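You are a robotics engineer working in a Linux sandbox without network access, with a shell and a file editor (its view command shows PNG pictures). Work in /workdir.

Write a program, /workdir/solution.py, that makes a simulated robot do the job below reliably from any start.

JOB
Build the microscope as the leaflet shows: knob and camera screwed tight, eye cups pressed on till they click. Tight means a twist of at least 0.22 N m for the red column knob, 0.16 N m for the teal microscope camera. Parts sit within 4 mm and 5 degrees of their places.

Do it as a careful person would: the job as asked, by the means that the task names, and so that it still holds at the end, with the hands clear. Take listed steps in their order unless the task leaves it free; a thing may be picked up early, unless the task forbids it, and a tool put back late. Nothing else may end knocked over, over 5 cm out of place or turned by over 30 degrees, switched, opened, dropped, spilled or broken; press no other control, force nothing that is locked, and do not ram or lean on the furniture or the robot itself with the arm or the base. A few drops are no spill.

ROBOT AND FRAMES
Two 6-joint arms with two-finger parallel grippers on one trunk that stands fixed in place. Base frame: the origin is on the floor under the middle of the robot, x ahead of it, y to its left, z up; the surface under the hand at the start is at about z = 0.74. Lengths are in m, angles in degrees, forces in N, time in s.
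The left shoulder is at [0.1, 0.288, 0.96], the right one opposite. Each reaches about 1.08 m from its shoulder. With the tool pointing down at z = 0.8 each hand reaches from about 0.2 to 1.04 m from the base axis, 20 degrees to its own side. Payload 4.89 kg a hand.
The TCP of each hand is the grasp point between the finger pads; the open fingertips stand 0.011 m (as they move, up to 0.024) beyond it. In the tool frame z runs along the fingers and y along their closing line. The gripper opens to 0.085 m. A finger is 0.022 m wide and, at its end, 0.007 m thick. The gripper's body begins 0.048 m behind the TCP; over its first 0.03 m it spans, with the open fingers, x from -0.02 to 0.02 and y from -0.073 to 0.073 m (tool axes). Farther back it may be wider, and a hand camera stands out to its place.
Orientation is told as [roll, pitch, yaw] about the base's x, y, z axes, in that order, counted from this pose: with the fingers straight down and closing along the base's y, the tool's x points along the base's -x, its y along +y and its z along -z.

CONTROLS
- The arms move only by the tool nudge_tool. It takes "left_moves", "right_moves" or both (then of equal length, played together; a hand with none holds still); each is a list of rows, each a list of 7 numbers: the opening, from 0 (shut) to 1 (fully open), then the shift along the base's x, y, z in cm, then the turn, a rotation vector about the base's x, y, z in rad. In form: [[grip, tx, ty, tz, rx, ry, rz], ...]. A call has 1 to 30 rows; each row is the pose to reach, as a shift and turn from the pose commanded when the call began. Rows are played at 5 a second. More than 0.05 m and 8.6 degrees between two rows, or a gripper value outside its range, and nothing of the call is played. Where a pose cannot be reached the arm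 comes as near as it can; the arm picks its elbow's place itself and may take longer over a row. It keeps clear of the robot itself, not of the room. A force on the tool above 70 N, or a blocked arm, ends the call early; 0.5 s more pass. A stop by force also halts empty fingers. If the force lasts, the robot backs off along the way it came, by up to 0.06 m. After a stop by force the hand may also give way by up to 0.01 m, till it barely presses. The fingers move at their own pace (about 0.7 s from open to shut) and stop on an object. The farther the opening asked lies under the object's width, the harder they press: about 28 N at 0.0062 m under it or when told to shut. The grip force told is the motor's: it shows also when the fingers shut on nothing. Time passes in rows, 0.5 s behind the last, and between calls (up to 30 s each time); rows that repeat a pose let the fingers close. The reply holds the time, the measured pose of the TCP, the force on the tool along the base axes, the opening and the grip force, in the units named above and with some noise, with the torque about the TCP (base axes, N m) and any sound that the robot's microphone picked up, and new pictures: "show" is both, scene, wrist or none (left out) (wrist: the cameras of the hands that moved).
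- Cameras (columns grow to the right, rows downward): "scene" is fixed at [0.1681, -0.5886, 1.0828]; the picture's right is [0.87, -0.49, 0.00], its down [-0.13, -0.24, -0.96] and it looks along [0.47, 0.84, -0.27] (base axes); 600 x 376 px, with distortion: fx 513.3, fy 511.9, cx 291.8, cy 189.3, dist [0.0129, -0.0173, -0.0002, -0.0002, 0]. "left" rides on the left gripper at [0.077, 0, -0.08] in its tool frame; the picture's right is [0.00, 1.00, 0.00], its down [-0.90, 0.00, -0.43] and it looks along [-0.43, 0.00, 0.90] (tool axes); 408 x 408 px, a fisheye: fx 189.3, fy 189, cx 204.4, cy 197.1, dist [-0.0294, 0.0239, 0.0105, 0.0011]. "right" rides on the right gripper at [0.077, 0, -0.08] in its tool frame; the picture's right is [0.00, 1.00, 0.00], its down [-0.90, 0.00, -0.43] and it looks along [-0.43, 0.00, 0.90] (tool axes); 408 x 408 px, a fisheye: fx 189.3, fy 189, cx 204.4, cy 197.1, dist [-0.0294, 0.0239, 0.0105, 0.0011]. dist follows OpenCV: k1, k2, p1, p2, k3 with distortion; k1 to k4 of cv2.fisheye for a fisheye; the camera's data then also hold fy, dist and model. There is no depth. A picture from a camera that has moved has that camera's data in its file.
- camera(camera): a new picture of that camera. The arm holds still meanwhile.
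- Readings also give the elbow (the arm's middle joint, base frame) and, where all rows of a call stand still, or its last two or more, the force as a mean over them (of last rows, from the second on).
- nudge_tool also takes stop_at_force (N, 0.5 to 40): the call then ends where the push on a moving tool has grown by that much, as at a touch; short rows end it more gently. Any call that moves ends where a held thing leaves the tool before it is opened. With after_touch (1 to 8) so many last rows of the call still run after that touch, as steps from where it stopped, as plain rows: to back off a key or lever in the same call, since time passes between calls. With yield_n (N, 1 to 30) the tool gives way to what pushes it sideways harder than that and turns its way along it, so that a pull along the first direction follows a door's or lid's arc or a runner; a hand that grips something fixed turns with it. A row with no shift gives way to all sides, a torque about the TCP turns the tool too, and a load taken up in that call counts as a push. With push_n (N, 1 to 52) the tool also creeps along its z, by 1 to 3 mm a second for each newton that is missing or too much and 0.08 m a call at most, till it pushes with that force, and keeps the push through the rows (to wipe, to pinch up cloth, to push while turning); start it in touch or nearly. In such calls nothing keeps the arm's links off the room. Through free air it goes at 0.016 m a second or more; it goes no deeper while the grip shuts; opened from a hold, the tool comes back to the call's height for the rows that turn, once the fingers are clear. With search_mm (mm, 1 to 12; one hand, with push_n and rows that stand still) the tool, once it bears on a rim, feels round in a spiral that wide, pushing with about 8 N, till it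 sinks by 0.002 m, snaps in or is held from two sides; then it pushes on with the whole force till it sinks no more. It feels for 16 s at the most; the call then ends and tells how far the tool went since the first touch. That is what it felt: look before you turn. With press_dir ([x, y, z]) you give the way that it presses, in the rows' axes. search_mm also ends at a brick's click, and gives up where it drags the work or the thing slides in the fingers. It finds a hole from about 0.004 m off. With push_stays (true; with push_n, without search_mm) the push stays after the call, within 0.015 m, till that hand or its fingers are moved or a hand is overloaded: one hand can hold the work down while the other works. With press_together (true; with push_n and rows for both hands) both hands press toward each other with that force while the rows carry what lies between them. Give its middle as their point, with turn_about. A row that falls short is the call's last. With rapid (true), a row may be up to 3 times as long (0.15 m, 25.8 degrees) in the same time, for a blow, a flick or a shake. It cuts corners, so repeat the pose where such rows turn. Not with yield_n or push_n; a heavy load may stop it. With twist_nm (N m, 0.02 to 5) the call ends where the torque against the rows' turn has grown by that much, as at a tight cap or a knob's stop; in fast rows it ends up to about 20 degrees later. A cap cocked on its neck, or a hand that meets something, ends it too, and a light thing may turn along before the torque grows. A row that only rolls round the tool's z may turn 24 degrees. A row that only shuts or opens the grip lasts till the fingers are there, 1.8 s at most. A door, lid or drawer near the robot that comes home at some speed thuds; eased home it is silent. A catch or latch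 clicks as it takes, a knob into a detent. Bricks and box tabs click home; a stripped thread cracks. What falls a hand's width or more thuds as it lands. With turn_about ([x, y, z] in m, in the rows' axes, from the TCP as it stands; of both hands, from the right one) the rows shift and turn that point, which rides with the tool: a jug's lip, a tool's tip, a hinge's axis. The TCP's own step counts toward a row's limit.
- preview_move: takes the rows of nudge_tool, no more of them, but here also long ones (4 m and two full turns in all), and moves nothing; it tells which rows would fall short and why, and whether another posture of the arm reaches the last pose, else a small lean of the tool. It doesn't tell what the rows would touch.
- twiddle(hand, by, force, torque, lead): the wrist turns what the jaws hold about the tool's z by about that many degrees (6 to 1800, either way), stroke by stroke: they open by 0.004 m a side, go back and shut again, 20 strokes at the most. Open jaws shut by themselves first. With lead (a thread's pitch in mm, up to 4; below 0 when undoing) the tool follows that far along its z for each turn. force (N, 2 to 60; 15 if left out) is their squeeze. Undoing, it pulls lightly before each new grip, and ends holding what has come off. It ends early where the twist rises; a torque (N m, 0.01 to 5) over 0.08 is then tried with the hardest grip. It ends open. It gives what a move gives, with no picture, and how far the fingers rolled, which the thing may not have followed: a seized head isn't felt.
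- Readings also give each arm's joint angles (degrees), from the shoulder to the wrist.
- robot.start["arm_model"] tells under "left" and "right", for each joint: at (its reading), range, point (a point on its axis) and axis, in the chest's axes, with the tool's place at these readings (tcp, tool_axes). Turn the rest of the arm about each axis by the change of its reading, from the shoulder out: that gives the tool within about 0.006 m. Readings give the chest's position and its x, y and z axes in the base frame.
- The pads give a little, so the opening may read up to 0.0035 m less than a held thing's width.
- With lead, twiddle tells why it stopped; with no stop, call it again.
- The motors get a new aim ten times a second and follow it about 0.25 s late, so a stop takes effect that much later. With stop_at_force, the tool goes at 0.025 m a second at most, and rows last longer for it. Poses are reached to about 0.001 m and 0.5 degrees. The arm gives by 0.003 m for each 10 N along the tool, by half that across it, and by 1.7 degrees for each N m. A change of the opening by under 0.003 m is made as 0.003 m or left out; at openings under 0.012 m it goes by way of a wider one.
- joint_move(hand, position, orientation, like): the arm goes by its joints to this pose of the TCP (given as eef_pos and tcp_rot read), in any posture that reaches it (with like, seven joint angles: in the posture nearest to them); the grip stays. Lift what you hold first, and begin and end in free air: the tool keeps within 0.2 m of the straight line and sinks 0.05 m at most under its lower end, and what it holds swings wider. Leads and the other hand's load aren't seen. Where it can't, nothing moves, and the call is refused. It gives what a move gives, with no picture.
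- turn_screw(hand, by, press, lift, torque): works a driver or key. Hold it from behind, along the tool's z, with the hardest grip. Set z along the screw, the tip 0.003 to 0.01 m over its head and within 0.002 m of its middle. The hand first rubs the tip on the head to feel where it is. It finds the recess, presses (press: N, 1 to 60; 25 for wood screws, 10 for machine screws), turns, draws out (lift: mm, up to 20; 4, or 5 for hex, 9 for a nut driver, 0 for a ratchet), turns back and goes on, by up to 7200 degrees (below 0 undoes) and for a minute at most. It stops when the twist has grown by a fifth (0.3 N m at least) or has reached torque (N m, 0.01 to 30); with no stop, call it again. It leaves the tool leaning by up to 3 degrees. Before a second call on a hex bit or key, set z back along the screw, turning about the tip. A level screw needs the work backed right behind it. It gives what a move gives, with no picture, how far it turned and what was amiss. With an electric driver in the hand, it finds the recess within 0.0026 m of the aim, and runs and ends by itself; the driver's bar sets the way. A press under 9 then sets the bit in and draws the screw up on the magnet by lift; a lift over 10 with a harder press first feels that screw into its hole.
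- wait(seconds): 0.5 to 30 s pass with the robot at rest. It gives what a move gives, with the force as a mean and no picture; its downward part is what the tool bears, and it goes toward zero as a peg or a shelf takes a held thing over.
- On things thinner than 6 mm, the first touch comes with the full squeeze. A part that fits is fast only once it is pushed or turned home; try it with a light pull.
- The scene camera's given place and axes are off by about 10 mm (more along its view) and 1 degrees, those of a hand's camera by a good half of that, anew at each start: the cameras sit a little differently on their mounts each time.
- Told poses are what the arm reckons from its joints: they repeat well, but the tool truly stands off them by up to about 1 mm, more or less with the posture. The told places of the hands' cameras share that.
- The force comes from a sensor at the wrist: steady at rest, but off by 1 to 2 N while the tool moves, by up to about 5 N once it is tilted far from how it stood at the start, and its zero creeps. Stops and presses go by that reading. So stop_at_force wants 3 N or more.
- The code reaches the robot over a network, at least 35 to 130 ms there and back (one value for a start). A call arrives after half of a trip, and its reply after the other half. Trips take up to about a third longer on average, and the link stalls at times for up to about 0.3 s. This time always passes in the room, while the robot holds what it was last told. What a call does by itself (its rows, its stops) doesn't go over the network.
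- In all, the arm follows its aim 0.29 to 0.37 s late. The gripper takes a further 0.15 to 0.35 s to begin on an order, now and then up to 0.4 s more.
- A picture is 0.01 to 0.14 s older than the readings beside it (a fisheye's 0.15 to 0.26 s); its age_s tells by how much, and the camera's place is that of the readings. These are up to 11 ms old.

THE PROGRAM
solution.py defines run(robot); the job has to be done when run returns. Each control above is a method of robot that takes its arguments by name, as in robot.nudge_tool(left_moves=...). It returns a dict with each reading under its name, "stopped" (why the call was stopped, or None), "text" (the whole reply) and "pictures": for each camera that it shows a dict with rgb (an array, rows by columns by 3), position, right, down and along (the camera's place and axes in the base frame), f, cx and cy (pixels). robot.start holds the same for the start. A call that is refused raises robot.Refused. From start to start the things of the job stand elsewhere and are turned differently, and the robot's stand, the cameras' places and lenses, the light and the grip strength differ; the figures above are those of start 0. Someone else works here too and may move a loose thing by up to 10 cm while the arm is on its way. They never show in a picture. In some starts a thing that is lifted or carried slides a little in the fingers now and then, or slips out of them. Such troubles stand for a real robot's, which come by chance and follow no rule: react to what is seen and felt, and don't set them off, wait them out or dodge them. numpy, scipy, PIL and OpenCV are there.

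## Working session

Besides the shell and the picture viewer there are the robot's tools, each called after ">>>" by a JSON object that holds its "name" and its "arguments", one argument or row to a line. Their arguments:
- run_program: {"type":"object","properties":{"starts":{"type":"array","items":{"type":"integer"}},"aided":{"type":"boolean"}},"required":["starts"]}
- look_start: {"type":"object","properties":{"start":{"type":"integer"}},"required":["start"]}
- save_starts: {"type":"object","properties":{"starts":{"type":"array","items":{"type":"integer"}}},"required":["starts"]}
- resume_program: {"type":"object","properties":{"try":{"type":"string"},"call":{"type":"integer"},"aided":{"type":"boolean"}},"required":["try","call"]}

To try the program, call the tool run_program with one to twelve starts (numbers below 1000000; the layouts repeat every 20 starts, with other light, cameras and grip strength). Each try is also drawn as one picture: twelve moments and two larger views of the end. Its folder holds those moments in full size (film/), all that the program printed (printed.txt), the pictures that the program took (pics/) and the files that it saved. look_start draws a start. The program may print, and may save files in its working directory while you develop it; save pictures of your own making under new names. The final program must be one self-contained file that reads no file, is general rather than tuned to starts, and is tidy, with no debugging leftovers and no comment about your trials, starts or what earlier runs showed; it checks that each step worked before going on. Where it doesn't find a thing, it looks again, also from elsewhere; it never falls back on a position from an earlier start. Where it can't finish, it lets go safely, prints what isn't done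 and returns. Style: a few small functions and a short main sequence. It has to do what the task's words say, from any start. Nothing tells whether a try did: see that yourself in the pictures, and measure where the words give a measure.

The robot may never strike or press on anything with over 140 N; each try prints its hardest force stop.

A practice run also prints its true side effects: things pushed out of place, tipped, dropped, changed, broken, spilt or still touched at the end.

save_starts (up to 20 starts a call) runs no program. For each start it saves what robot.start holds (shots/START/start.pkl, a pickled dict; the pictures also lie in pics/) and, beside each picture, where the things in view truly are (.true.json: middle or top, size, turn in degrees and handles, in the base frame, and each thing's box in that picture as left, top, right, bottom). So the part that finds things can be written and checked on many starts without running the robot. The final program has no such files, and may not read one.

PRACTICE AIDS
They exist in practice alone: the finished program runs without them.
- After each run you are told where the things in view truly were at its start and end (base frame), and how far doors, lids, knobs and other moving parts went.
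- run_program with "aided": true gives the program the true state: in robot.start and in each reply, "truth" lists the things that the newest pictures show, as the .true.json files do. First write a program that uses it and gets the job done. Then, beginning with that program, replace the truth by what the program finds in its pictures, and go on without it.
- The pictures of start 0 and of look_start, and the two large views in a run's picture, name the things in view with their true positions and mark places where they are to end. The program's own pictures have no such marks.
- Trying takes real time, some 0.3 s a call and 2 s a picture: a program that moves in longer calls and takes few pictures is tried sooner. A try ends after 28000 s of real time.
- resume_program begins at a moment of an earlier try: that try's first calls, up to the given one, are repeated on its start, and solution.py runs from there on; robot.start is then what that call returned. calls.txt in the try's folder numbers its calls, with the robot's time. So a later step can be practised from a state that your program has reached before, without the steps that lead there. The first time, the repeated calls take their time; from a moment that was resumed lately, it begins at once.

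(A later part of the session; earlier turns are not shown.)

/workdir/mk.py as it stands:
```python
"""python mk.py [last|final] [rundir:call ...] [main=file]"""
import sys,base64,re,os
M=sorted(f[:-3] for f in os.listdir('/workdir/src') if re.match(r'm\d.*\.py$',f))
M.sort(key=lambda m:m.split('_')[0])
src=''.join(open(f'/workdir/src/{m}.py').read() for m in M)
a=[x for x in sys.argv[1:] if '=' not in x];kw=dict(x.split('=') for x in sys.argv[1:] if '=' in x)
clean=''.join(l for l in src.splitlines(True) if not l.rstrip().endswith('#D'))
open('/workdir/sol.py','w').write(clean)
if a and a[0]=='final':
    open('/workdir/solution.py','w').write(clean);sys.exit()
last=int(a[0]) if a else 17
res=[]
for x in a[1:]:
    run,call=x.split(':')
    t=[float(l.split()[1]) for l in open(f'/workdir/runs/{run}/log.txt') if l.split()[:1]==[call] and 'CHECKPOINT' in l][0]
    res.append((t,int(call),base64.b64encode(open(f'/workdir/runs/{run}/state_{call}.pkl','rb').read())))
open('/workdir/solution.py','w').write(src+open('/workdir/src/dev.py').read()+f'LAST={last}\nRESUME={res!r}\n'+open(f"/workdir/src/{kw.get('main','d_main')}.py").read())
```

```bash
cd /workdir && cat src/m2b_fit.py src/m2c_find.py
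```

```text
# ---------------------------------------------------------------- fitting shapes to edges

class Thing:
    def __init__(self, name, pose, shape=None):
        self.name, self.pose, self.shape, self.missing = name, pose, shape or SHAPES[name], False
        self.points = rim_points(self.shape, 8)
        self.radius = norm(self.points, axis=1).max()


def rim_points(shape, step):
    return np.vstack([apply(p.at, at_height(rim(p.outline, step)[0], z))
                      for p in shape for z in (p.bottom, (p.bottom + p.top) / 2, p.top)])


def edges(shape, eye, step):
    """Points and directions of a shape's rims, and of its contours as seen from the eye."""
    points, tangents = [], []
    for prism in shape:
        local, found = apply(inv(prism.at), eye), []
        for outline, bevel in [(prism.outline, prism.bevel)] + [(hole, 0) for hole in prism.holes]:
            ring, normals = rim(outline, step)
            for z in {prism.bottom + bevel, prism.top - bevel}:
                found.append((at_height(ring - bevel * normals, z), at_height(normals @ [[0, 1], [-1, 0]], 0)))
        x, y, a, b, r = prism.outline
        heights = spread(prism.bottom, prism.top, step)
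        for corner, side in itertools.product(np.array([[1, 1], [1, -1], [-1, 1], [-1, -1]]), (1, -1)):
            centre = corner * [a - r, b - r] + [x, y]
            sight = local[:2] - centre
            angle = np.arctan2(sight[1], sight[0]) + side * np.arccos(min(1, r / norm(sight)))
            normal = np.array([np.cos(angle), np.sin(angle)])
            if (normal * corner > 0).all() and norm(sight) > r:
                found.append((np.c_[np.tile(centre + r * normal, (len(heights), 1)), heights],
                              np.tile([0, 0, 1.0], (len(heights), 1))))
        points += [apply(prism.at, p) for p, _ in found]
        tangents += [t @ prism.at[:3, :3].T for _, t in found]
    return np.vstack(points), np.vstack(tangents)


def crossing(outline, eye, rays, grow):
    """Where rays enter and leave an outline."""
    x, y, a, b, r = outline
    angles = np.arange(24) * np.pi / 12
    normals = np.c_[np.cos(angles), np.sin(angles)]
    speed = rays[:, :2] @ normals.T + 1e-12
    at = (np.abs(normals) @ [a - r, b - r] + r + grow + normals @ ([x, y] - eye[:2])) / speed
    return np.where(speed < 0, at, -np.inf).max(1), np.where(speed > 0, at, np.inf).min(1)


def hidden(thing, eye, points, grow):
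    """Which points lie behind a thing that is grown by so much."""
    covered = np.zeros(len(points), bool)
    sights, centre = points - eye, thing.pose[:3, 3] - eye
    near = np.flatnonzero(norm(np.cross(sights, centre), axis=1) < (thing.radius + 5) * norm(sights, axis=1))
    for prism in thing.shape if len(near) else ():
        back, more = inv(thing.pose @ prism.at), grow - prism.bevel
        origin, rays = apply(back, eye), sights[near] @ back[:3, :3].T + 1e-12
        ends = (np.array([[prism.bottom - more], [prism.top + more]]) - origin[2]) / rays[:, 2]
        enter, leave = crossing(prism.outline, origin, rays, more)
        enter, leave = np.maximum(enter, ends.min(0)).clip(0), np.minimum(leave, ends.max(0)).clip(None, 1)
        hit = (enter < leave) & (prism.top - prism.bottom + 2 * more > 0)
        for hole in prism.holes:
            first, last = crossing(hole, origin, rays, -more)
            hit &= (first > enter) | (last < leave)
        covered[near] |= hit
    return covered


def seek(image, pixels, normals, reach):
    """The offset and the strength of the edge next to each pixel, along its normal."""
    steps = np.arange(-reach - 1, reach + 1.1, 0.5)
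    lines = pixels[:, None] + normals[:, None] * steps[:, None]
    profile = sum(sample(image, lines + k * (normals @ [[0, 1], [-1, 0]])[:, None], cv2.INTER_CUBIC) for k in (-1, 0, 1))
    slope = norm(profile[:, 2:] - profile[:, :-2], axis=2) / 3
    before, middle, after, steps = slope[:, :-2], slope[:, 1:-1], slope[:, 2:], steps[2:-2]
    merit = middle * (middle >= before) * (middle > after) * np.exp(-(steps / reach) ** 2)
    best = np.arange(len(pixels)), merit.argmax(1)
    bend = np.minimum(before - 2 * middle + after, -1e-6)[best]
    found = merit[best] > 0
    return found * (steps[best[1]] + 0.25 * (before - after)[best] / bend), found * middle[best]


Marks = namedtuple("Marks", "view thing points pixels normals weights")

# The share of the expected edge points that pictures bear out, and their number.
Match = namedtuple("Match", "share count")


def measure(view, thing, others, reach):
    """Pair the visible edges of a thing with edges in a picture."""
    eye = view.pose[:3, 3]
    grain = norm(eye - thing.pose[:3, 3]) / view.lens["f"]
    points, tangents = edges(thing.shape, apply(inv(thing.pose), eye), max(1.5, 2.5 * grain))
    places = apply(thing.pose, points)
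    seen = sample(view.open_area.astype(np.uint8), view.project(places)[None], cv2.INTER_NEAREST)[0] > 0
    for other in others:
        seen[seen] = ~hidden(other, eye, places[seen], -0.4 if other is thing else 1.0)
    if seen.sum() < 8:
        return None
    pixels = view.project(places[seen])
    normals = (view.project(apply(thing.pose, points + 0.1 * tangents)[seen]) - pixels) @ [[0, 1], [-1, 0]]
    normals /= norm(normals, axis=1, keepdims=True) + 1e-9
    offsets, strengths = seek(view.smooth, pixels, normals, reach)
    return Marks(view, thing, points[seen], pixels + normals * offsets[:, None], normals, ((strengths - 3) / 12).clip(0, 1))


def misfit(marks):
    return ((marks.view.project(apply(marks.thing.pose, marks.points)) - marks.pixels) * marks.normals).sum(1)


def fit(pairs, others, assign, spreads, reaches):
    """Adjust the numbers that assign() takes till the things match their views."""
    values, spreads = np.zeros(len(spreads)), np.array(spreads, float)
    for reach in reaches:
        assign(values)
        marks = list(filter(None, (measure(view, thing, others, reach) for view, thing in pairs)))
        if not marks:
            return Match(0.0, 0.0)
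        weights, slopes = np.concatenate([m.weights for m in marks]), []
        for nudge in np.vstack([np.diag(spreads) * 1e-3, 0 * spreads]):
            assign(values + nudge)
            slopes.append(np.concatenate([misfit(m) for m in marks]))
        errors, step = slopes.pop(), np.zeros(len(values))
        slopes = (np.array(slopes) - errors) * 1e3
        for _ in range(8):
            trusted = slopes * weights / (1 + ((errors + step @ slopes) / (reach / 4)) ** 2) ** 2
            step = -np.linalg.solve(trusted @ slopes.T + np.eye(len(values)), trusted @ errors + values / spreads)
        values += step * spreads
    assign(values)
    borne = weights * (np.abs(errors + step @ slopes) < 0.8)
    return Match(borne.mean(), borne.sum())


FLAT = (10, 10, 0, 0, 0, 10)


def locate(thing, views, others, spreads=FLAT, reaches=(5, 3, 2, 1.5), about=None, riders=()):
    """Fit a thing's pose. The spreads tell how far it may shift and turn in the axes of about, or in level ones."""
    about = shift(*thing.pose[:3, 3]) if about is None else about
    free, relative = np.flatnonzero(spreads), {each: inv(about) @ each.pose for each in (thing, *riders)}

    def assign(values):
        moved = about @ motion(values @ np.eye(6)[free])
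        for each, pose in relative.items():
            each.pose = moved @ pose

    return fit(list(itertools.product(views, relative)), {thing, *others}, assign, np.array(spreads)[free], reaches)


def refit(thing, views, others, starts, *options):
    """Fit a thing from several starts, and keep the pose that most edges bear out."""
    results = []
    for thing.pose in starts:
        results.append((locate(thing, views, others, *options), thing.pose))
    match, thing.pose = max(results, key=lambda result: result[0].count)
    return match


def in_sight(view, thing, others):
    """The share of a thing that a view should show."""
    places = apply(thing.pose, thing.points)
    seen = sample(view.open_area.astype(np.uint8), view.project(places)[None], cv2.INTER_NEAREST)[0] > 0
    for other in set(others) - {thing}:
        seen[seen] = ~hidden(other, view.pose[:3, 3], places[seen], 2)
    return seen.mean()


def adjust(arm, views, things, others):
    """Fit how the camera sits on the hand, together with the places of things that stand on the bench."""
    mount, poses = arm.mount, [thing.pose for thing in things]

    def assign(values):
        arm.mount = mount + values[:6]
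        for thing, pose, (x, y, yaw) in zip(things, poses, values[6:].reshape(-1, 3)):
            thing.pose = pose @ shift(x, y) @ turn("z", yaw)

    pairs = [(view, thing) for view in views for thing in others
             if view.arm is arm and norm(view.pose[:3, 3] - thing.pose[:3, 3]) < 520]
    return fit(pairs, others, assign, [2, 2, 3, 0.2, 0.2, 0.2] + [5] * 3 * len(things), (2.5, 1.5, 1.5))


# ---------------------------------------------------------------- finding things by their colours

# The mean and spread of log green, log red/green and log blue/green, all counted from the bench mat's.
COLOURS = {"mat": ((0, 0, 0), (0.6, 0.08, 0.08)), "black": ((-1.2, 0.28, 0.1), (0.5, 0.25, 0.25)),
           "white": ((0.7, 0.4, 0.14), (0.45, 0.1, 0.1)), "grey": ((-0.2, 0.37, 0.22), (0.4, 0.1, 0.08)),
           "blue": ((-0.5, -0.12, 0.62), (0.7, 0.15, 0.18)), "teal": ((0, -0.08, 0.35), (0.5, 0.14, 0.12)),
           "beige": ((0.1, 0.54, -0.3), (0.5, 0.13, 0.13)), "red": ((-0.5, 1.2, 0.1), (0.6, 0.35, 0.2)),
           "glass": ((-0.6, 0.37, 0.5), (0.7, 0.12, 0.22)), "metal": ((0, 0.38, 0.18), (0.9, 0.13, 0.2)),
           "slate": ((0, 0.3, 0.3), (0.5, 0.07, 0.07))}
CELL = 3.0


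def greenish(view):
    red, green, blue = view.smooth.transpose(2, 0, 1)
    return (green > 1.25 * red) & (green > 1.05 * blue) & (green > 25) & view.open_area


def likeness(view):
    """How well each pixel matches each colour."""
    logs = np.log(view.smooth) @ np.float32([[0, 1, 0], [1, -1, -1], [0, 0, 1]])
    logs -= np.median(logs[greenish(view)], 0)
    return {name: view.open_area * np.exp(-0.5 * (((logs - np.float32(mean)) / np.float32(width)) ** 2).sum(2))
            for name, (mean, width) in COLOURS.items()}


def grid(xs, ys, z):
    return np.stack(np.meshgrid(xs, ys, [z], indexing="ij"), -1)[:, :, 0]


def find_bench(views):
    """The bench top's frame: at its front left corner, with x into the depth and y to the left."""
    cells = grid(np.arange(-300, 1700, 4.0), np.arange(-1700, 1200, 4.0), TABLE)
    votes, looks = np.zeros((2, *cells.shape[:2]))
    for view in views:
        pixels, weight = view.project(cells), norm(cells - view.pose[:3, 3], axis=2) ** -4
        votes += weight * sample(greenish(view).astype(np.float32), pixels)
        looks += weight * sample(view.open_area.astype(np.float32), pixels)
    mat = cv2.morphologyEx((votes > 0.5 * looks).astype(np.uint8), cv2.MORPH_OPEN, np.ones((5, 5)))
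    _, labels, sizes, _ = cv2.connectedComponentsWithStats(cv2.dilate(mat, np.ones((11, 11))))
    points = cells[(labels == 1 + sizes[1:, 4].argmax()) & (mat > 0)][:, :2]
    _, (depth, length), angle = cv2.minAreaRect(points.astype(np.float32))
    frame = turn("z", (angle + 90 * (depth > length) + 90) % 180 - 90)
    local = points @ frame[:2, :2]
    return frame @ shift(local[:, 0].min(), local[:, 1].max(), TABLE)


class Chart:
    """What some views say about the colours at each height over a patch of the bench."""

    def __init__(self, views, frame, depth, length):
        self.views, self.frame, self.maps = views, frame, [likeness(view) for view in views]
        self.cells = grid(np.arange(0, depth, CELL), np.arange(0, length, CELL), 0)
        self.places = apply(frame, self.cells)
        self.weights = [np.float32((400 / norm(self.places - view.pose[:3, 3], axis=2)) ** 3) for view in views]
        self.pixels, self.layer = functools.lru_cache(8)(self.pixels), functools.cache(self.layer)

    def pixels(self, z):
        return [view.project(self.places + [0, 0, z]).astype(np.float32) for view in self.views]

    def layer(self, colour, z):
        """The log of the chance that a point at this height has the colour, is "solid", or shows the "mat" behind it."""
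        power, total, looks = (3 if colour in ("mat", "solid") else 1), 0, 0.02
        for view, maps, weight, pixels in zip(self.views, self.maps, self.weights, self.pixels(z)):
            total += weight * sample(maps.get(colour, maps["mat"]), pixels) ** power
            looks += weight * sample(view.open_area.astype(np.float32), pixels)
        chance = (total / looks) ** (1 / power)
        return np.log(0.05 + np.pad(1 - chance if colour == "solid" else chance, 100))

    def match(self, probes, yaw):
        """How well the probes match at each place, from 0 to 1."""
        (rows, columns), score = self.cells.shape[:2], 0
        for colour, points in probes.items():
            steps = np.rint(apply(turn("z", yaw), points) / CELL).astype(int) + 100
            score += sum(self.layer(colour, 4 * z)[i:i + rows, j:j + columns]
                         for (i, j, _), z in zip(steps, np.rint(points[:, 2] / 4))) / len(points)
        return np.exp(score / len(probes))

    def guesses(self, probes, others=(), period=360):
        """Likely poses of a thing that stands on the bench beside the others, with their scores, best first."""
        yaws = np.arange(0, period, min(15, 600 / norm(probes["mat"][:, :2], axis=1).max()))
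        scores = np.array([self.match(probes, yaw) for yaw in yaws])
        for other in others:
            near = norm(self.places - other.pose[:3, 3], axis=2) < other.radius + 10
            filled = [prism._replace(holes=()) for prism in other.shape]
            scores[:, near] *= distance(filled, apply(inv(other.pose), self.places[near] + [0, 0, 7])) > 10
        while True:
            k, i, j = np.unravel_index(scores.argmax(), scores.shape)
            yield scores[k, i, j], self.frame @ shift(*self.cells[i, j]) @ turn("z", yaws[k])
            alike = np.abs((yaws - yaws[k] + period / 2) % period - period / 2) <= 45
            scores[alike[:, None, None] & (norm(self.cells - self.cells[i, j], axis=2) < 25)] = 0

    def find(self, name, others, rest=SAME):
        """How well the colours and edges of a part that lies in this way match at best, and its pose there."""
        thing, results = Thing(name, SAME), []
        for score, place in itertools.islice(self.guesses(probes_of(name, rest), others, period_of(name, rest)), 6):
            if results and score < 0.85 * results[0][2]:
                break
            thing.pose = place @ rest
            views = sorted(self.views, key=lambda view: norm(view.pose[:3, 3] - place[:3, 3]))[:7]
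            spreads = FLAT if rest is SAME else (10, 10, 1, 4, 4, 10)
            results.append((score * locate(thing, views, others, spreads, (4, 2.5, 1.5)).share, thing.pose, score))
        return max(results, key=lambda result: result[0])[:2]


FOLDS = {"heat pad": 2, "board holder": 2, "jaw": 2, "zoom body": 2, "long spacer": 4, "short spacer": 4, "camera": 4,
         "knob": 24, "eyepiece": 24, "eye cup": 24, "adapter": 24}


def period_of(name, rest):
    """The turn on the bench after which a part looks the same again."""
    return 360 // FOLDS.get(name, 1) if abs(rest[2, 2]) > 0.99 else 360


def twins(name, pose):
    """The poses in which a part looks just as in this one."""
    return [pose @ turn("z", yaw) for yaw in range(0, 360, period_of(name, SAME))]


@functools.cache
def rests(name):
    """The ways in which a part can lie on the bench, the upright one first."""
    points = rim_points(SHAPES[name], 2)
    cloud = np.random.default_rng(0).uniform(points.min(0), points.max(0), (20000, 3))
    middle = cloud[distance(SHAPES[name], cloud) < 0].mean(0)
    rocks = np.array([(turn("z", yaw) @ turn("x", 10))[:3, 2] for yaw in range(0, 360, 30)])
    found, same = [SAME], [turn("x", 180)] * (len(SHAPES[name]) == 1)
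    for face in sorted(ConvexHull(points - middle).equations.round(3).tolist(), key=lambda face: -face[3]):
        rest = motion(np.r_[0, 0, 0, Rotation.align_vectors([0, 0, -1], face[:3])[0].as_rotvec(degrees=True)])
        steady = (apply(rest, points - middle) @ rocks.T).min(0).max() < face[3] + 0.04
        if steady and all(twin[2, :3] @ rest[2, :3] < 0.96 for known in found + same for twin in twins(name, known)):
            found.append(shift(z=-face[3]) @ rest @ shift(*-middle))
    return found


def probes_of(name, rest):
    """Points on a lying part's upper faces by colour, points in it, and points round it through which the mat shows."""
    rng, faces, solid = np.random.default_rng(0), {}, []

    def gap(points):
        return distance(SHAPES[name], apply(inv(rest), points))

    for prism in (prism for prism in SHAPES[name] if min(prism.outline[2:4]) > 4.5):
        x, y, a, b, _ = prism.outline
        inner = rng.uniform([x - a, y - b, prism.bottom], [x + a, y + b, prism.top], (600, 3))
        inner = inner[distance([prism._replace(bottom=-999, top=999, at=SAME)], inner) < -1]
        ring = rim(prism.outline, 0.5)[0]
        skin = [at_height(inner[:, :2], prism.top), at_height(inner[:, :2], prism.bottom)]
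        if prism.top > prism.bottom + 4:
            skin.append(np.c_[ring, rng.uniform(prism.bottom + 1, prism.top - 1, len(ring))])
        skin = apply(rest @ prism.at, rng.permutation(np.vstack(skin)))
        top = skin[(gap(skin + [0, 0, 0.5]) > 0.4) & (gap(skin + [0, 0, 9]) > 4)][:30]
        if len(top) and prism.at is SAME:
            faces.setdefault(prism.colour, []).append(top)
        solid.append(top if prism.colour in ("metal", "glass") else apply(rest @ prism.at, inner[:30]))
    corners = apply(rest, rim_points(SHAPES[name], 8))
    low, high = corners.min(0) - 12, corners.max(0) + 12
    points = rng.uniform([low[0], low[1], -20], [high[0], high[1], min(high[2], 70)], (8000, 3)).clip([-999, -999, 0])
    beneath = np.min([gap(points * [1, 1, 0] + [0, 0, z]) for z in (1, 20, 35, 50)], 0)
    faces.update(solid=solid, mat=[points[(np.abs(gap(points) - 10) < 4) & (beneath > 6 - 0.3 * points[:, 2])]])
    return {colour: rng.permutation(np.vstack(found))[:90 if colour == "mat" else 45] for colour, found in faces.items()}


def front_probes(name):
    """Probes for a big thing whose far side is out of sight: its rim, and the mat before it."""
    prism = SHAPES[name][0]
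    ring, normals = rim(prism.outline, 12)
    return {prism.colour: at_height(ring - 5 * normals, prism.top)[ring[:, 1] < 90],
            "mat": at_height(ring + 7 * normals, 0)[ring[:, 1] < -55]}
```

```bash
cd /workdir && python mk.py 17
```

```text
(no output)
```

>>> {"name": "run_program", "arguments": {
  "starts": [102,105,109,114,115,116,117,104],
  "aided": true
}}

```text
start 102: the program ran to its end; ended at 861 s after 366 calls; force stops 0; side effects: none; picture: runs/016_start102/film.png
truly, at the start (base frame, m): microscope base middle [0.719, 0.249, 0.84], turned -95.0 degrees; white heat pad middle [0.859, 0.079, 0.744], turned 35.0 degrees; blue board holder middle [0.624, 0.533, 0.746], turned 49.0 degrees; beige jaw middle [0.723, 0.561, 0.752], turned -178.0 degrees; beige jaw middle [0.617, 0.638, 0.752], turned -178.0 degrees; long spacer middle [0.578, 0.406, 0.76], turned 53.0 degrees; ring light middle [0.844, 0.564, 0.754], turned 179.0 degrees; focus arm middle [0.738, 0.408, 0.765], turned -87.0 degrees; short spacer middle [0.589, 0.112, 0.751], turned -134.0 degrees; zoom body middle [0.582, 0.024, 0.782], turned 173.0 degrees; binocular head middle [0.947, -0.124, 0.77], turned 41.0 degrees; eyepiece middle [0.683, -0.044, 0.764], turned -142.0 degrees; eyepiece middle [0.557, -0.121, 0.764], turned -119.0 degrees; camera adapter middle [0.761, 0.047, 0.761], turned 1.0 degrees; red column knob middle [0.83, -0.148, 0.748], turned -158.0 degrees; rubber eye cup middle [0.542, 0.18, 0.747], turned 119.0 degrees
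truly, at the end (base frame, m): microscope base middle [0.719, 0.249, 0.84], turned -95.0 degrees; white heat pad middle [0.684, 0.251, 0.762], turned 85.0 degrees; blue board holder middle [0.684, 0.251, 0.772], turned 85.0 degrees; beige jaw middle [0.681, 0.224, 0.778], turned 85.0 degrees; beige jaw middle [0.686, 0.279, 0.778], turned 85.0 degrees; long spacer middle [0.793, 0.242, 0.808], turned -5.0 degrees; ring light middle [0.731, 0.247, 0.841], turned -95.0 degrees; focus arm middle [0.733, 0.247, 0.88], turned -95.0 degrees; short spacer middle [0.793, 0.243, 0.917], turned 175.0 degrees; zoom body middle [0.582, 0.024, 0.782], turned 173.0 degrees; binocular head middle [0.947, -0.124, 0.77], turned 41.0 degrees; eyepiece middle [0.683, -0.044, 0.764], turned -142.0 degrees; eyepiece middle [0.557, -0.121, 0.764], turned -119.0 degrees; camera adapter middle [0.761, 0.047, 0.761], turned 1.0 degrees; red column knob middle [0.794, 0.242, 0.949], turned 19.0 degrees; rubber eye cup middle [0.542, 0.18, 0.747], turned 119.0 degrees
heat pad: the heat pad slipped out of the hand
knob: the knob slipped out of the hand
tion.py", line 1537, in body
    build(world, step)
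    ~~~~~^^^^^^^^^^^^^
  File "solution.py", line 1430, in build
    carry_out(world, step, plan, host)
    ~~~~~~~~~^^^^^^^^^^^^^^^^^^^^^^^^^
  File "solution.py", line 1399, in carry_out
    return fit_load(world, plan.arm, step, aim(world, plan.arm, host, inv(host.pose) @ plan.target, step.depth))
  File "solution.py", line 1344, in fit_load
    raise Defeat(f"the {part.name} did not get tight")
<run_path>.Defeat: the knob did not get tight

calls 366 cpu 83

start 105: the program ran to its end; ended at 1102 s after 463 calls; force stops 0; side effects: none; picture: runs/016_start105/film.png
truly, at the start (base frame, m): microscope base middle [0.563, 0.285, 0.84], turned -93.0 degrees; white heat pad middle [0.745, 0.279, 0.744], turned -74.0 degrees; blue board holder middle [0.489, 0.468, 0.746], turned -94.0 degrees; beige jaw middle [0.428, 0.556, 0.752], turned -91.0 degrees; beige jaw middle [0.503, 0.657, 0.752], turned -64.0 degrees; long spacer middle [0.399, 0.465, 0.76], turned -14.0 degrees; ring light middle [0.645, 0.621, 0.754], turned 121.0 degrees; focus arm middle [0.667, 0.476, 0.765], turned -97.0 degrees; short spacer middle [0.506, -0.021, 0.751], turned 78.0 degrees; zoom body middle [0.552, 0.132, 0.782], turned -79.0 degrees; binocular head middle [0.835, -0.02, 0.77], turned -51.0 degrees; eyepiece middle [0.459, 0.114, 0.764], turned -91.0 degrees; eyepiece middle [0.679, 0.155, 0.764], turned -92.0 degrees; camera adapter middle [0.744, 0.379, 0.761], turned -168.0 degrees; red column knob middle [0.4, 0.071, 0.748], turned -12.0 degrees; rubber eye cup middle [0.466, 0.054, 0.747], turned -163.0 degrees
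truly, at the end (base frame, m): microscope base middle [0.564, 0.285, 0.84], turned -93.0 degrees; white heat pad middle [0.529, 0.286, 0.762], turned 88.0 degrees; blue board holder middle [0.529, 0.286, 0.772], turned -93.0 degrees; beige jaw middle [0.53, 0.314, 0.778], turned -93.0 degrees; focus arm middle [0.579, 0.283, 0.881], turned -92.0 degrees; short spacer middle [0.639, 0.281, 0.917], turned 88.0 degrees; zoom body middle [0.529, 0.285, 0.883], turned 88.0 degrees; binocular head middle [0.523, 0.286, 0.945], turned -92.0 degrees; eyepiece middle [0.494, 0.318, 0.972], turned -66.0 degrees; eyepiece middle [0.491, 0.256, 0.972], turned -79.0 degrees; red column knob middle [0.638, 0.281, 0.936], turned -74.0 degrees; rubber eye cup middle [0.482, 0.318, 0.994], turned -131.0 degrees; rubber eye cup middle [0.479, 0.257, 0.994], turned -143.0 degrees; teal microscope camera middle [0.548, 0.284, 1.005], turned 87.0 degrees
short spacer: something is not where it was
eyepiece: the eyepiece does not sit right
calls 463 cpu 94

start 109: the program ran to its end; ended at 1008 s after 427 calls; force stops 0; side effects: none; picture: runs/016_start109/film.png
truly, at the start (base frame, m): microscope base middle [0.575, 0.242, 0.84], turned -90.0 degrees; white heat pad middle [0.499, 0.022, 0.744], turned -82.0 degrees; blue board holder middle [0.498, 0.448, 0.746], turned 2.0 degrees; beige jaw middle [0.4, 0.588, 0.752], turned -106.0 degrees; beige jaw middle [0.448, 0.514, 0.752], turned -91.0 degrees; long spacer middle [0.396, 0.1, 0.76], turned 127.0 degrees; ring light middle [0.705, 0.56, 0.754], turned -5.0 degrees; focus arm middle [0.677, 0.411, 0.765], turned -97.0 degrees; short spacer middle [0.655, 0.045, 0.751], turned 86.0 degrees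; zoom body middle [0.739, 0.167, 0.782], turned 85.0 degrees; binocular head middle [0.724, -0.047, 0.77], turned -167.0 degrees; eyepiece middle [0.573, -0.174, 0.764], turned 178.0 degrees; eyepiece middle [0.458, -0.141, 0.764], turned -23.0 degrees; camera adapter middle [0.405, 0.028, 0.761], turned -72.0 degrees; red column knob middle [0.389, -0.066, 0.748], turned 33.0 degrees; rubber eye cup middle [0.57, 0.093, 0.747], turned -76.0 degrees
truly, at the end (base frame, m): microscope base middle [0.575, 0.242, 0.84], turned -90.0 degrees; white heat pad middle [0.54, 0.242, 0.762], turned -90.0 degrees; blue board holder middle [0.54, 0.242, 0.772], turned -90.0 degrees; beige jaw middle [0.541, 0.214, 0.778], turned -90.0 degrees; long spacer middle [0.65, 0.242, 0.808], turned 180.0 degrees; ring light middle [0.587, 0.242, 0.841], turned -90.0 degrees; focus arm middle [0.59, 0.242, 0.88], turned -90.0 degrees; short spacer middle [0.65, 0.242, 0.917], turned 90.0 degrees; zoom body middle [0.541, 0.242, 0.882], turned 90.0 degrees; binocular head middle [0.534, 0.242, 0.944], turned -90.0 degrees; eyepiece middle [0.503, 0.273, 0.97], turned -131.0 degrees; eyepiece middle [0.503, 0.211, 0.97], turned 25.0 degrees; camera adapter middle [0.558, 0.242, 0.968], turned 129.0 degrees; red column knob middle [0.65, 0.242, 0.936], turned 31.0 degrees; rubber eye cup middle [0.49, 0.273, 0.992], turned -65.0 degrees; rubber eye cup middle [0.49, 0.211, 0.992], turned -49.0 degrees
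long spacer: the hand did not get hold of the long spacer
calls 427 cpu 84

start 114: the program ran to its end; ended at 1194 s after 498 calls; force stops 0; side effects: none; picture: runs/016_start114/film.png
truly, at the start (base frame, m): microscope base middle [0.575, 0.293, 0.84], turned -90.0 degrees; white heat pad middle [0.547, -0.046, 0.744], turned -172.0 degrees; blue board holder middle [0.513, 0.455, 0.746], turned 94.0 degrees; beige jaw middle [0.42, 0.584, 0.752], turned -110.0 degrees; beige jaw middle [0.437, 0.458, 0.752], turned 56.0 degrees; long spacer middle [0.423, -0.062, 0.76], turned 31.0 degrees; ring light middle [0.7, 0.656, 0.754], turned -110.0 degrees; focus arm middle [0.667, 0.502, 0.765], turned 116.0 degrees; short spacer middle [0.387, 0.023, 0.751], turned 61.0 degrees; zoom body middle [0.623, 0.13, 0.782], turned -81.0 degrees; binocular head middle [0.668, 0.002, 0.77], turned -92.0 degrees; eyepiece middle [0.424, 0.368, 0.764], turned 73.0 degrees; eyepiece middle [0.549, 0.106, 0.764], turned -22.0 degrees; camera adapter middle [0.406, 0.207, 0.761], turned -170.0 degrees; red column knob middle [0.445, 0.137, 0.748], turned -49.0 degrees; rubber eye cup middle [0.462, 0.04, 0.747], turned -33.0 degrees
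truly, at the end (base frame, m): microscope base middle [0.575, 0.292, 0.84], turned -90.0 degrees; white heat pad middle [0.54, 0.293, 0.762], turned -90.0 degrees; blue board holder middle [0.54, 0.292, 0.772], turned 90.0 degrees; beige jaw middle [0.54, 0.32, 0.778], turned -89.0 degrees; beige jaw middle [0.54, 0.264, 0.778], turned 90.0 degrees; long spacer middle [0.65, 0.292, 0.808], turned 90.0 degrees; ring light middle [0.587, 0.292, 0.842], turned -90.0 degrees; focus arm middle [0.59, 0.292, 0.881], turned -90.0 degrees; short spacer middle [0.651, 0.292, 0.917], turned 90.0 degrees; zoom body middle [0.541, 0.292, 0.883], turned 90.0 degrees; binocular head middle [0.535, 0.292, 0.945], turned -90.0 degrees; eyepiece middle [0.504, 0.261, 0.972], turned 60.0 degrees; eyepiece middle [0.504, 0.323, 0.972], turned 8.0 degrees; camera adapter middle [0.559, 0.292, 0.969], turned -163.0 degrees; red column knob middle [0.65, 0.292, 0.936], turned -138.0 degrees; rubber eye cup middle [0.492, 0.323, 0.993], turned -1.0 degrees
heat pad: the hand did not get hold of the heat pad
jaw: the jaw slipped out of the hand
focus arm: the focus arm slipped out of the hand
calls 498 cpu 112

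start 115: the program ran to its end; ended at 1166 s after 487 calls; force stops 0; side effects: none; picture: runs/016_start115/film.png
truly, at the start (base frame, m): microscope base middle [0.727, 0.281, 0.84], turned -93.0 degrees; white heat pad middle [0.874, 0.111, 0.744], turned -66.0 degrees; blue board holder middle [0.6, 0.476, 0.746], turned -155.0 degrees; beige jaw middle [0.623, 0.587, 0.752], turned 119.0 degrees; beige jaw middle [0.841, 0.64, 0.752], turned 43.0 degrees; long spacer middle [0.569, 0.36, 0.76], turned 67.0 degrees; ring light middle [0.805, 0.55, 0.754], turned 86.0 degrees; focus arm middle [0.769, 0.442, 0.765], turned -94.0 degrees; short spacer middle [0.693, 0.029, 0.751], turned -78.0 degrees; zoom body middle [0.552, 0.261, 0.782], turned -37.0 degrees; binocular head middle [0.912, -0.06, 0.77], turned -55.0 degrees; eyepiece middle [0.891, 0.292, 0.764], turned -48.0 degrees; eyepiece middle [0.74, -0.138, 0.764], turned 103.0 degrees; camera adapter middle [0.511, 0.378, 0.761], turned -93.0 degrees; red column knob middle [0.778, 0.021, 0.748], turned -125.0 degrees; rubber eye cup middle [0.597, 0.021, 0.747], turned 103.0 degrees
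truly, at the end (base frame, m): microscope base middle [0.727, 0.281, 0.84], turned -93.0 degrees; white heat pad middle [0.692, 0.283, 0.762], turned 87.0 degrees; blue board holder middle [0.692, 0.283, 0.772], turned -93.0 degrees; beige jaw middle [0.69, 0.255, 0.778], turned 87.0 degrees; beige jaw middle [0.693, 0.311, 0.778], turned 87.0 degrees; long spacer middle [0.802, 0.277, 0.808], turned 177.0 degrees; ring light middle [0.739, 0.281, 0.842], turned -93.0 degrees; focus arm middle [0.742, 0.28, 0.881], turned -93.0 degrees; short spacer middle [0.803, 0.277, 0.917], turned -93.0 degrees; zoom body middle [0.693, 0.283, 0.883], turned 87.0 degrees; binocular head middle [0.687, 0.284, 0.945], turned -93.0 degrees; eyepiece middle [0.658, 0.316, 0.972], turned -6.0 degrees; eyepiece middle [0.655, 0.254, 0.972], turned 126.0 degrees; camera adapter middle [0.711, 0.283, 0.969], turned -34.0 degrees; red column knob middle [0.802, 0.277, 0.936], turned -172.0 degrees; rubber eye cup middle [0.646, 0.317, 0.993], turned 128.0 degrees
short spacer: the hand did not get hold of the short spacer
head: the head slipped out of the hand
eyepiece: something is not where it was
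calls 487 cpu 112

start 116: the program ran to its end; ended at 876 s after 325 calls; force stops 0; side effects: none; picture: runs/016_start116/film.png
truly, at the start (base frame, m): microscope base middle [0.757, 0.297, 0.84], turned -95.0 degrees; white heat pad middle [0.922, 0.1, 0.744], turned -93.0 degrees; blue board holder middle [0.647, 0.473, 0.746], turned -22.0 degrees; beige jaw middle [0.741, 0.666, 0.752], turned -54.0 degrees; beige jaw middle [0.615, 0.613, 0.752], turned -92.0 degrees; long spacer middle [0.936, 0.286, 0.76], turned -95.0 degrees; ring light middle [0.778, 0.592, 0.754], turned -87.0 degrees; focus arm middle [0.83, 0.46, 0.765], turned -101.0 degrees; short spacer middle [0.799, -0.07, 0.751], turned -21.0 degrees; zoom body middle [0.761, 0.133, 0.782], turned 124.0 degrees; binocular head middle [0.913, -0.064, 0.77], turned -155.0 degrees; eyepiece middle [0.858, 0.081, 0.764], turned 32.0 degrees; eyepiece middle [0.63, 0.055, 0.764], turned -20.0 degrees; camera adapter middle [0.643, 0.148, 0.761], turned 72.0 degrees; red column knob middle [0.58, 0.112, 0.748], turned 161.0 degrees; rubber eye cup middle [0.556, -0.023, 0.747], turned -126.0 degrees
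truly, at the end (base frame, m): microscope base middle [0.757, 0.297, 0.84], turned -95.0 degrees; white heat pad middle [0.722, 0.3, 0.762], turned -94.0 degrees; blue board holder middle [0.722, 0.3, 0.772], turned 85.0 degrees; beige jaw middle [0.725, 0.328, 0.778], turned 84.0 degrees; beige jaw middle [0.72, 0.272, 0.778], turned -95.0 degrees; long spacer middle [0.832, 0.291, 0.808], turned -5.0 degrees; ring light middle [0.769, 0.296, 0.842], turned -94.0 degrees; focus arm middle [0.772, 0.295, 0.881], turned -94.0 degrees; short spacer middle [0.832, 0.291, 0.917], turned -4.0 degrees; zoom body middle [0.722, 0.299, 0.883], turned -93.0 degrees; binocular head middle [0.716, 0.299, 0.945], turned -93.0 degrees; eyepiece middle [0.687, 0.331, 0.972], turned -70.0 degrees; eyepiece middle [0.684, 0.27, 0.972], turned -12.0 degrees; camera adapter middle [0.643, 0.148, 0.761], turned 72.0 degrees; red column knob middle [0.832, 0.291, 0.936], turned 111.0 degrees; rubber eye cup middle [0.556, -0.023, 0.747], turned -126.0 degrees
Traceback (most recent call last):
  File "solution.py", line 1523, in dev_run
    body(_R, world)
    ~~~~^^^^^^^^^^^
  File "solution.py", line 1537, in body
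    build(world, step)
    ~~~~~^^^^^^^^^^^^^
  File "solution.py", line 1428, in build
    plan = choose(world, step, host.pose @ step.seat)
  File "solution.py", line 1388, in choose
    raise Defeat(f"the {step.part} is out of reach")
<run_path>.Defeat: the eye cup is out of reach

calls 325 cpu 147

start 117: the program ran to its end; ended at 1034 s after 420 calls; force stops 0; side effects: ms cup1 on the floor; picture: runs/016_start117/film.png
truly, at the start (base frame, m): microscope base middle [0.729, 0.251, 0.84], turned -93.0 degrees; white heat pad middle [0.875, 0.051, 0.744], turned -66.0 degrees; blue board holder middle [0.612, 0.621, 0.746], turned 174.0 degrees; beige jaw middle [0.854, 0.599, 0.752], turned -90.0 degrees; beige jaw middle [0.582, 0.487, 0.752], turned 134.0 degrees; long spacer middle [0.546, 0.182, 0.76], turned -111.0 degrees; ring light middle [0.767, 0.524, 0.754], turned -89.0 degrees; focus arm middle [0.785, 0.426, 0.765], turned -91.0 degrees; short spacer middle [0.663, 0.097, 0.751], turned -27.0 degrees; zoom body middle [0.552, 0.331, 0.782], turned -146.0 degrees; binocular head middle [0.942, -0.115, 0.77], turned 80.0 degrees; eyepiece middle [0.71, -0.126, 0.764], turned -68.0 degrees; eyepiece middle [0.756, 0.014, 0.764], turned 28.0 degrees; camera adapter middle [0.897, 0.199, 0.761], turned -167.0 degrees; red column knob middle [0.731, 0.112, 0.748], turned 35.0 degrees; rubber eye cup middle [0.842, -0.095, 0.747], turned -27.0 degrees
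truly, at the end (base frame, m): microscope base middle [0.729, 0.251, 0.84], turned -93.0 degrees; white heat pad middle [0.694, 0.253, 0.762], turned 87.0 degrees; blue board holder middle [0.694, 0.253, 0.772], turned 87.0 degrees; beige jaw middle [0.696, 0.281, 0.778], turned -93.0 degrees; beige jaw middle [0.692, 0.225, 0.778], turned 86.0 degrees; long spacer middle [0.804, 0.248, 0.808], turned -93.0 degrees; ring light middle [0.741, 0.25, 0.841], turned -93.0 degrees; focus arm middle [0.744, 0.25, 0.88], turned -93.0 degrees; short spacer middle [0.804, 0.247, 0.917], turned -3.0 degrees; zoom body middle [0.694, 0.253, 0.882], turned -93.0 degrees; binocular head middle [0.687, 0.253, 0.944], turned -92.0 degrees; eyepiece middle [0.656, 0.223, 0.97], turned -44.0 degrees; eyepiece middle [0.658, 0.285, 0.97], turned 46.0 degrees; camera adapter middle [0.897, 0.199, 0.761], turned -167.0 degrees; red column knob middle [0.804, 0.247, 0.936], turned -1.0 degrees; rubber eye cup middle [0.643, 0.223, 0.991], turned 7.0 degrees
zoom body: the zoom body slipped out of the hand
zoom body: the zoom body slipped out of the hand
eye cup: the eye cup slipped out of the hand
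Traceback (most recent call last):
  File "solution.py", line 1523, in dev_run
    body(_R, world)
    ~~~~^^^^^^^^^^^
  File "solution.py", line 1537, in body
    build(world, step)
    ~~~~~^^^^^^^^^^^^^
  File "solution.py", line 1428, in build
    plan = choose(world, step, host.pose @ step.seat)
  File "solution.py", line 1388, in choose
    raise Defeat(f"the {step.part} is out of reach")
<run_path>.Defeat: the eye cup is out of reach

calls 420 cpu 141

start 104: the program ran to its end; ended at 966 s after 429 calls; force stops 0; side effects: none; picture: runs/016_start104/film.png
truly, at the start (base frame, m): microscope base middle [0.591, 0.344, 0.84], turned -94.0 degrees; white heat pad middle [0.695, 0.165, 0.744], turned -91.0 degrees; blue board holder middle [0.458, 0.546, 0.746], turned -61.0 degrees; beige jaw middle [0.466, 0.671, 0.752], turned 0.0 degrees; beige jaw middle [0.408, 0.382, 0.752], turned 111.0 degrees; long spacer middle [0.506, -0.076, 0.76], turned 16.0 degrees; ring light middle [0.796, 0.681, 0.754], turned 79.0 degrees; focus arm middle [0.632, 0.515, 0.765], turned -78.0 degrees; short spacer middle [0.383, 0.132, 0.751], turned -168.0 degrees; zoom body middle [0.589, 0.186, 0.782], turned -109.0 degrees; binocular head middle [0.81, -0.007, 0.77], turned 30.0 degrees; eyepiece middle [0.489, 0.049, 0.764], turned -19.0 degrees; eyepiece middle [0.688, -0.039, 0.764], turned 29.0 degrees; camera adapter middle [0.414, 0.231, 0.761], turned 160.0 degrees; red column knob middle [0.546, 0.008, 0.748], turned 168.0 degrees; rubber eye cup middle [0.423, 0.005, 0.747], turned 147.0 degrees
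truly, at the end (base frame, m): microscope base middle [0.591, 0.344, 0.84], turned -94.0 degrees; white heat pad middle [0.557, 0.347, 0.762], turned 86.0 degrees; blue board holder middle [0.556, 0.347, 0.772], turned -94.0 degrees; beige jaw middle [0.558, 0.375, 0.778], turned -95.0 degrees; beige jaw middle [0.554, 0.319, 0.778], turned 86.0 degrees; long spacer middle [0.666, 0.338, 0.808], turned -4.0 degrees; ring light middle [0.604, 0.344, 0.842], turned -94.0 degrees; focus arm middle [0.607, 0.343, 0.881], turned -94.0 degrees; short spacer middle [0.667, 0.338, 0.917], turned 175.0 degrees; zoom body middle [0.557, 0.347, 0.883], turned -94.0 degrees; binocular head middle [0.55, 0.347, 0.945], turned -94.0 degrees; eyepiece middle [0.518, 0.319, 0.972], turned 23.0 degrees; eyepiece middle [0.523, 0.381, 0.972], turned 100.0 degrees; camera adapter middle [0.574, 0.346, 0.969], turned 71.0 degrees; red column knob middle [0.666, 0.339, 0.936], turned 151.0 degrees; rubber eye cup middle [0.505, 0.32, 0.993], turned -174.0 degrees
calls 429 cpu 82
```

```bash
cd /workdir && grep -n "knob" runs/016_start102/log.txt | head; sed -n '/==== knob/,$p' runs/016_start102/log.txt | cut -c1-260 | head -50
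```

```text
8:  25   51.6 found knob 0.70 [829.27 -147.32 740.00 0.00 0.00 0.00]
125: 193  465.5 CHECKPOINT ==== knob
126: 193  465.5 plan 4.00 left knob [-5.94 0.00 28.73 0.00 -20.00 0.00] 33.60 FERRY 0.00 0.00
132: 200  481.8 TROUBLE the knob slipped out of the hand
133: 200  481.8 CHECKPOINT ==== knob
134: 209  500.3 again knob [0.79 0.33] [787.21 -85.21 740.00] 0.00 [5.98 -21.52 0.00 0.00 0.00 -0.01]
135: 209  500.3 plan 0.45 left knob [0.00 0.00 26.38 0.00 0.00 0.00] 33.60  0.00 0.00
180:<run_path>.Defeat: the knob did not get tight
 193  465.5 CHECKPOINT ==== knob
 193  465.5 plan 4.00 left knob [-5.94 0.00 28.73 0.00 -20.00 0.00] 33.60 FERRY 0.00 0.00
 195  471.8 rival 72.00 73.00 [0.05 -0.01 0.00 0.00 0.00 30.00]
 195  471.8 before grasp 1.00 [-0.60 0.03 0.00 0.00 0.00 0.00]
 198  478.2 gripped None 33.50 [39.40] [-0.60 0.10 0.50 0.03 -0.04 0.01] [-0.13 0.19 -0.37 0.14 -0.31 0.10]
 200  481.8 STOPPED heard: thud | stopped in row 7 (left hand): the held thing left the tool; the commanded pose is now the measured one 0.00
 200  481.8 HEARD heard: thud | stopped in row 7 (left hand): the held thing left the tool; the commanded pose is now the measured one [-24.34 674.34 130.68 -19.89 -2.13 -5.32]
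 200  481.8 TROUBLE the knob slipped out of the hand
 200  481.8 CHECKPOINT ==== knob
 209  500.3 again knob [0.79 0.33] [787.21 -85.21 740.00] 0.00 [5.98 -21.52 0.00 0.00 0.00 -0.01]
 209  500.3 plan 0.45 left knob [0.00 0.00 26.38 0.00 0.00 0.00] 33.60  0.00 0.00
 211  507.1 rival 43.00 42.00 [0.01 0.12 0.00 0.00 0.00 30.01]
 211  507.1 before grasp 0.58 [1.09 -1.07 0.00 0.00 0.00 -0.00]
 214  513.5 gripped None 34.00 [39.70] [0.20 0.10 0.80 0.01 0.05 0.00] [0.10 0.32 -0.42 0.00 0.00 -0.01]
 217  518.9 hold 0.51 41.64 [-0.64 -0.28] loose 0.82 61.50 [1.17 0.11 -2.08 0.07 -0.46 -0.00] 34.00 SLID
 217  518.9 stack 0.75 [0.03 -0.28 0.00 0.00 0.00 -0.00]
 220  523.2 lower -1 at [-0.19 0.47 13.88 -0.27 -0.16 0.23] [0.00 0.30 1.20 -0.03 0.01 0.00] stopped in row 4 (left hand): 
 221  526.7 stroke [1.88 -0.33 13.77] -160.24 [-0.20 -0.20 3.00 0.05 0.00 0.02] 34.00 
 227  540.5 stroke [-0.06 0.39 13.52] -160.59 [0.10 0.20 2.90 -0.01 0.00 0.01] 33.50 
 233  554.9 stroke [-0.12 -0.50 14.12] -159.98 [-0.40 0.40 3.20 0.02 0.00 0.00] 33.50 
 239  568.8 stroke [-0.02 -0.85 13.83] -160.10 [-0.10 0.50 2.80 -0.04 0.03 0.01] 34.00 
 245  582.6 stroke [-0.09 -0.45 13.92] -160.04 [-0.10 1.20 3.40 0.05 0.11 0.00] 33.50 
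 251  596.3 stroke [-0.34 -0.41 14.13] -160.50 [-0.50 1.30 2.40 -0.02 -0.01 -0.01] 34.00 
 257  610.0 stroke [0.30 -0.48 14.03] -160.35 [0.30 0.50 2.40 -0.03 0.04 0.00] 34.00 
 263  624.0 stroke [0.11 -0.59 13.53] -160.44 [-0.40 0.90 3.20 -0.08 0.05 -0.02] 34.00 
 269  637.8 stroke [-0.04 -0.38 14.33] -160.31 [-0.20 0.10 3.20 0.01 0.07 0.01] 34.00 
 275  652.0 stroke [0.75 -0.73 14.63] -160.19 [-1.20 0.00 2.90 0.02 -0.08 -0.01] 34.00 
 281  666.2 stroke [-0.03 0.26 14.93] -160.26 [-0.70 0.30 3.00 0.03 0.07 0.01] 34.00 
 287  680.0 stroke [0.13 -0.29 14.62] -160.22 [-0.30 0.90 3.30 -0.12 -0.02 0.01] 34.00 
 293  694.3 stroke [0.03 -0.46 14.92] -159.87 [-0.60 1.30 3.10 0.04 0.02 0.00] 34.00 
 299  708.0 stroke [-0.21 -0.53 14.72] -160.30 [-0.60 0.10 3.20 -0.03 -0.01 -0.01] 34.00 
 305  722.4 stroke [0.00 0.01 15.02] -160.33 [0.10 0.40 2.70 -0.06 -0.09 0.02] 34.00 
 311  736.4 stroke [-0.00 0.07 14.52] -160.15 [0.00 0.30 3.20 -0.04 -0.05 0.02] 34.00 
 317  750.1 stroke [-0.60 -0.67 14.02] -160.18 [-0.10 0.30 2.80 -0.01 0.02 0.01] 34.00 
 323  764.0 stroke [-0.39 -0.34 14.62] -160.20 [-0.20 0.30 3.30 -0.03 0.00 0.01] 34.00 
 329  777.8 stroke [-0.34 -0.15 13.92] -159.92 [-0.90 0.60 3.50 0.00 -0.06 0.02] 34.00 
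 335  792.4 stroke [-0.19 -0.30 13.52] -160.49 [-0.30 0.30 2.60 -0.02 -0.03 0.00] 34.00 
 341  806.8 stroke [-0.47 0.14 13.02] -160.35 [0.40 0.50 2.50 -0.04 0.04 -0.01] 34.00 
 347  821.2 stroke [-0.26 -0.76 12.53] -160.27 [-0.50 1.80 3.10 -0.04 0.05 0.00] 34.00 
 353  835.0 stroke [-0.41 -0.88 12.53] -160.25 [0.00 0.90 4.00 -0.03 0.04 0.02] 34.00 
 359  849.5 stroke [0.44 -0.49 12.93] -160.13 [0.20 0.00 2.30 -0.04 0.01 0.01] 34.00 
 366  861.1 Traceback (most recent call last):
  File "solution.py", line 1523, in dev_run
    body(_R, world)
    ~~~~^^^^^^^^^^^
  File "solution.py", line 1537, in body
    build(world, step)
    ~~~~~^^^^^^^^^^^^^
  File "solution.py", line 1430, in build
    carry_out(world, step, plan, host)
```

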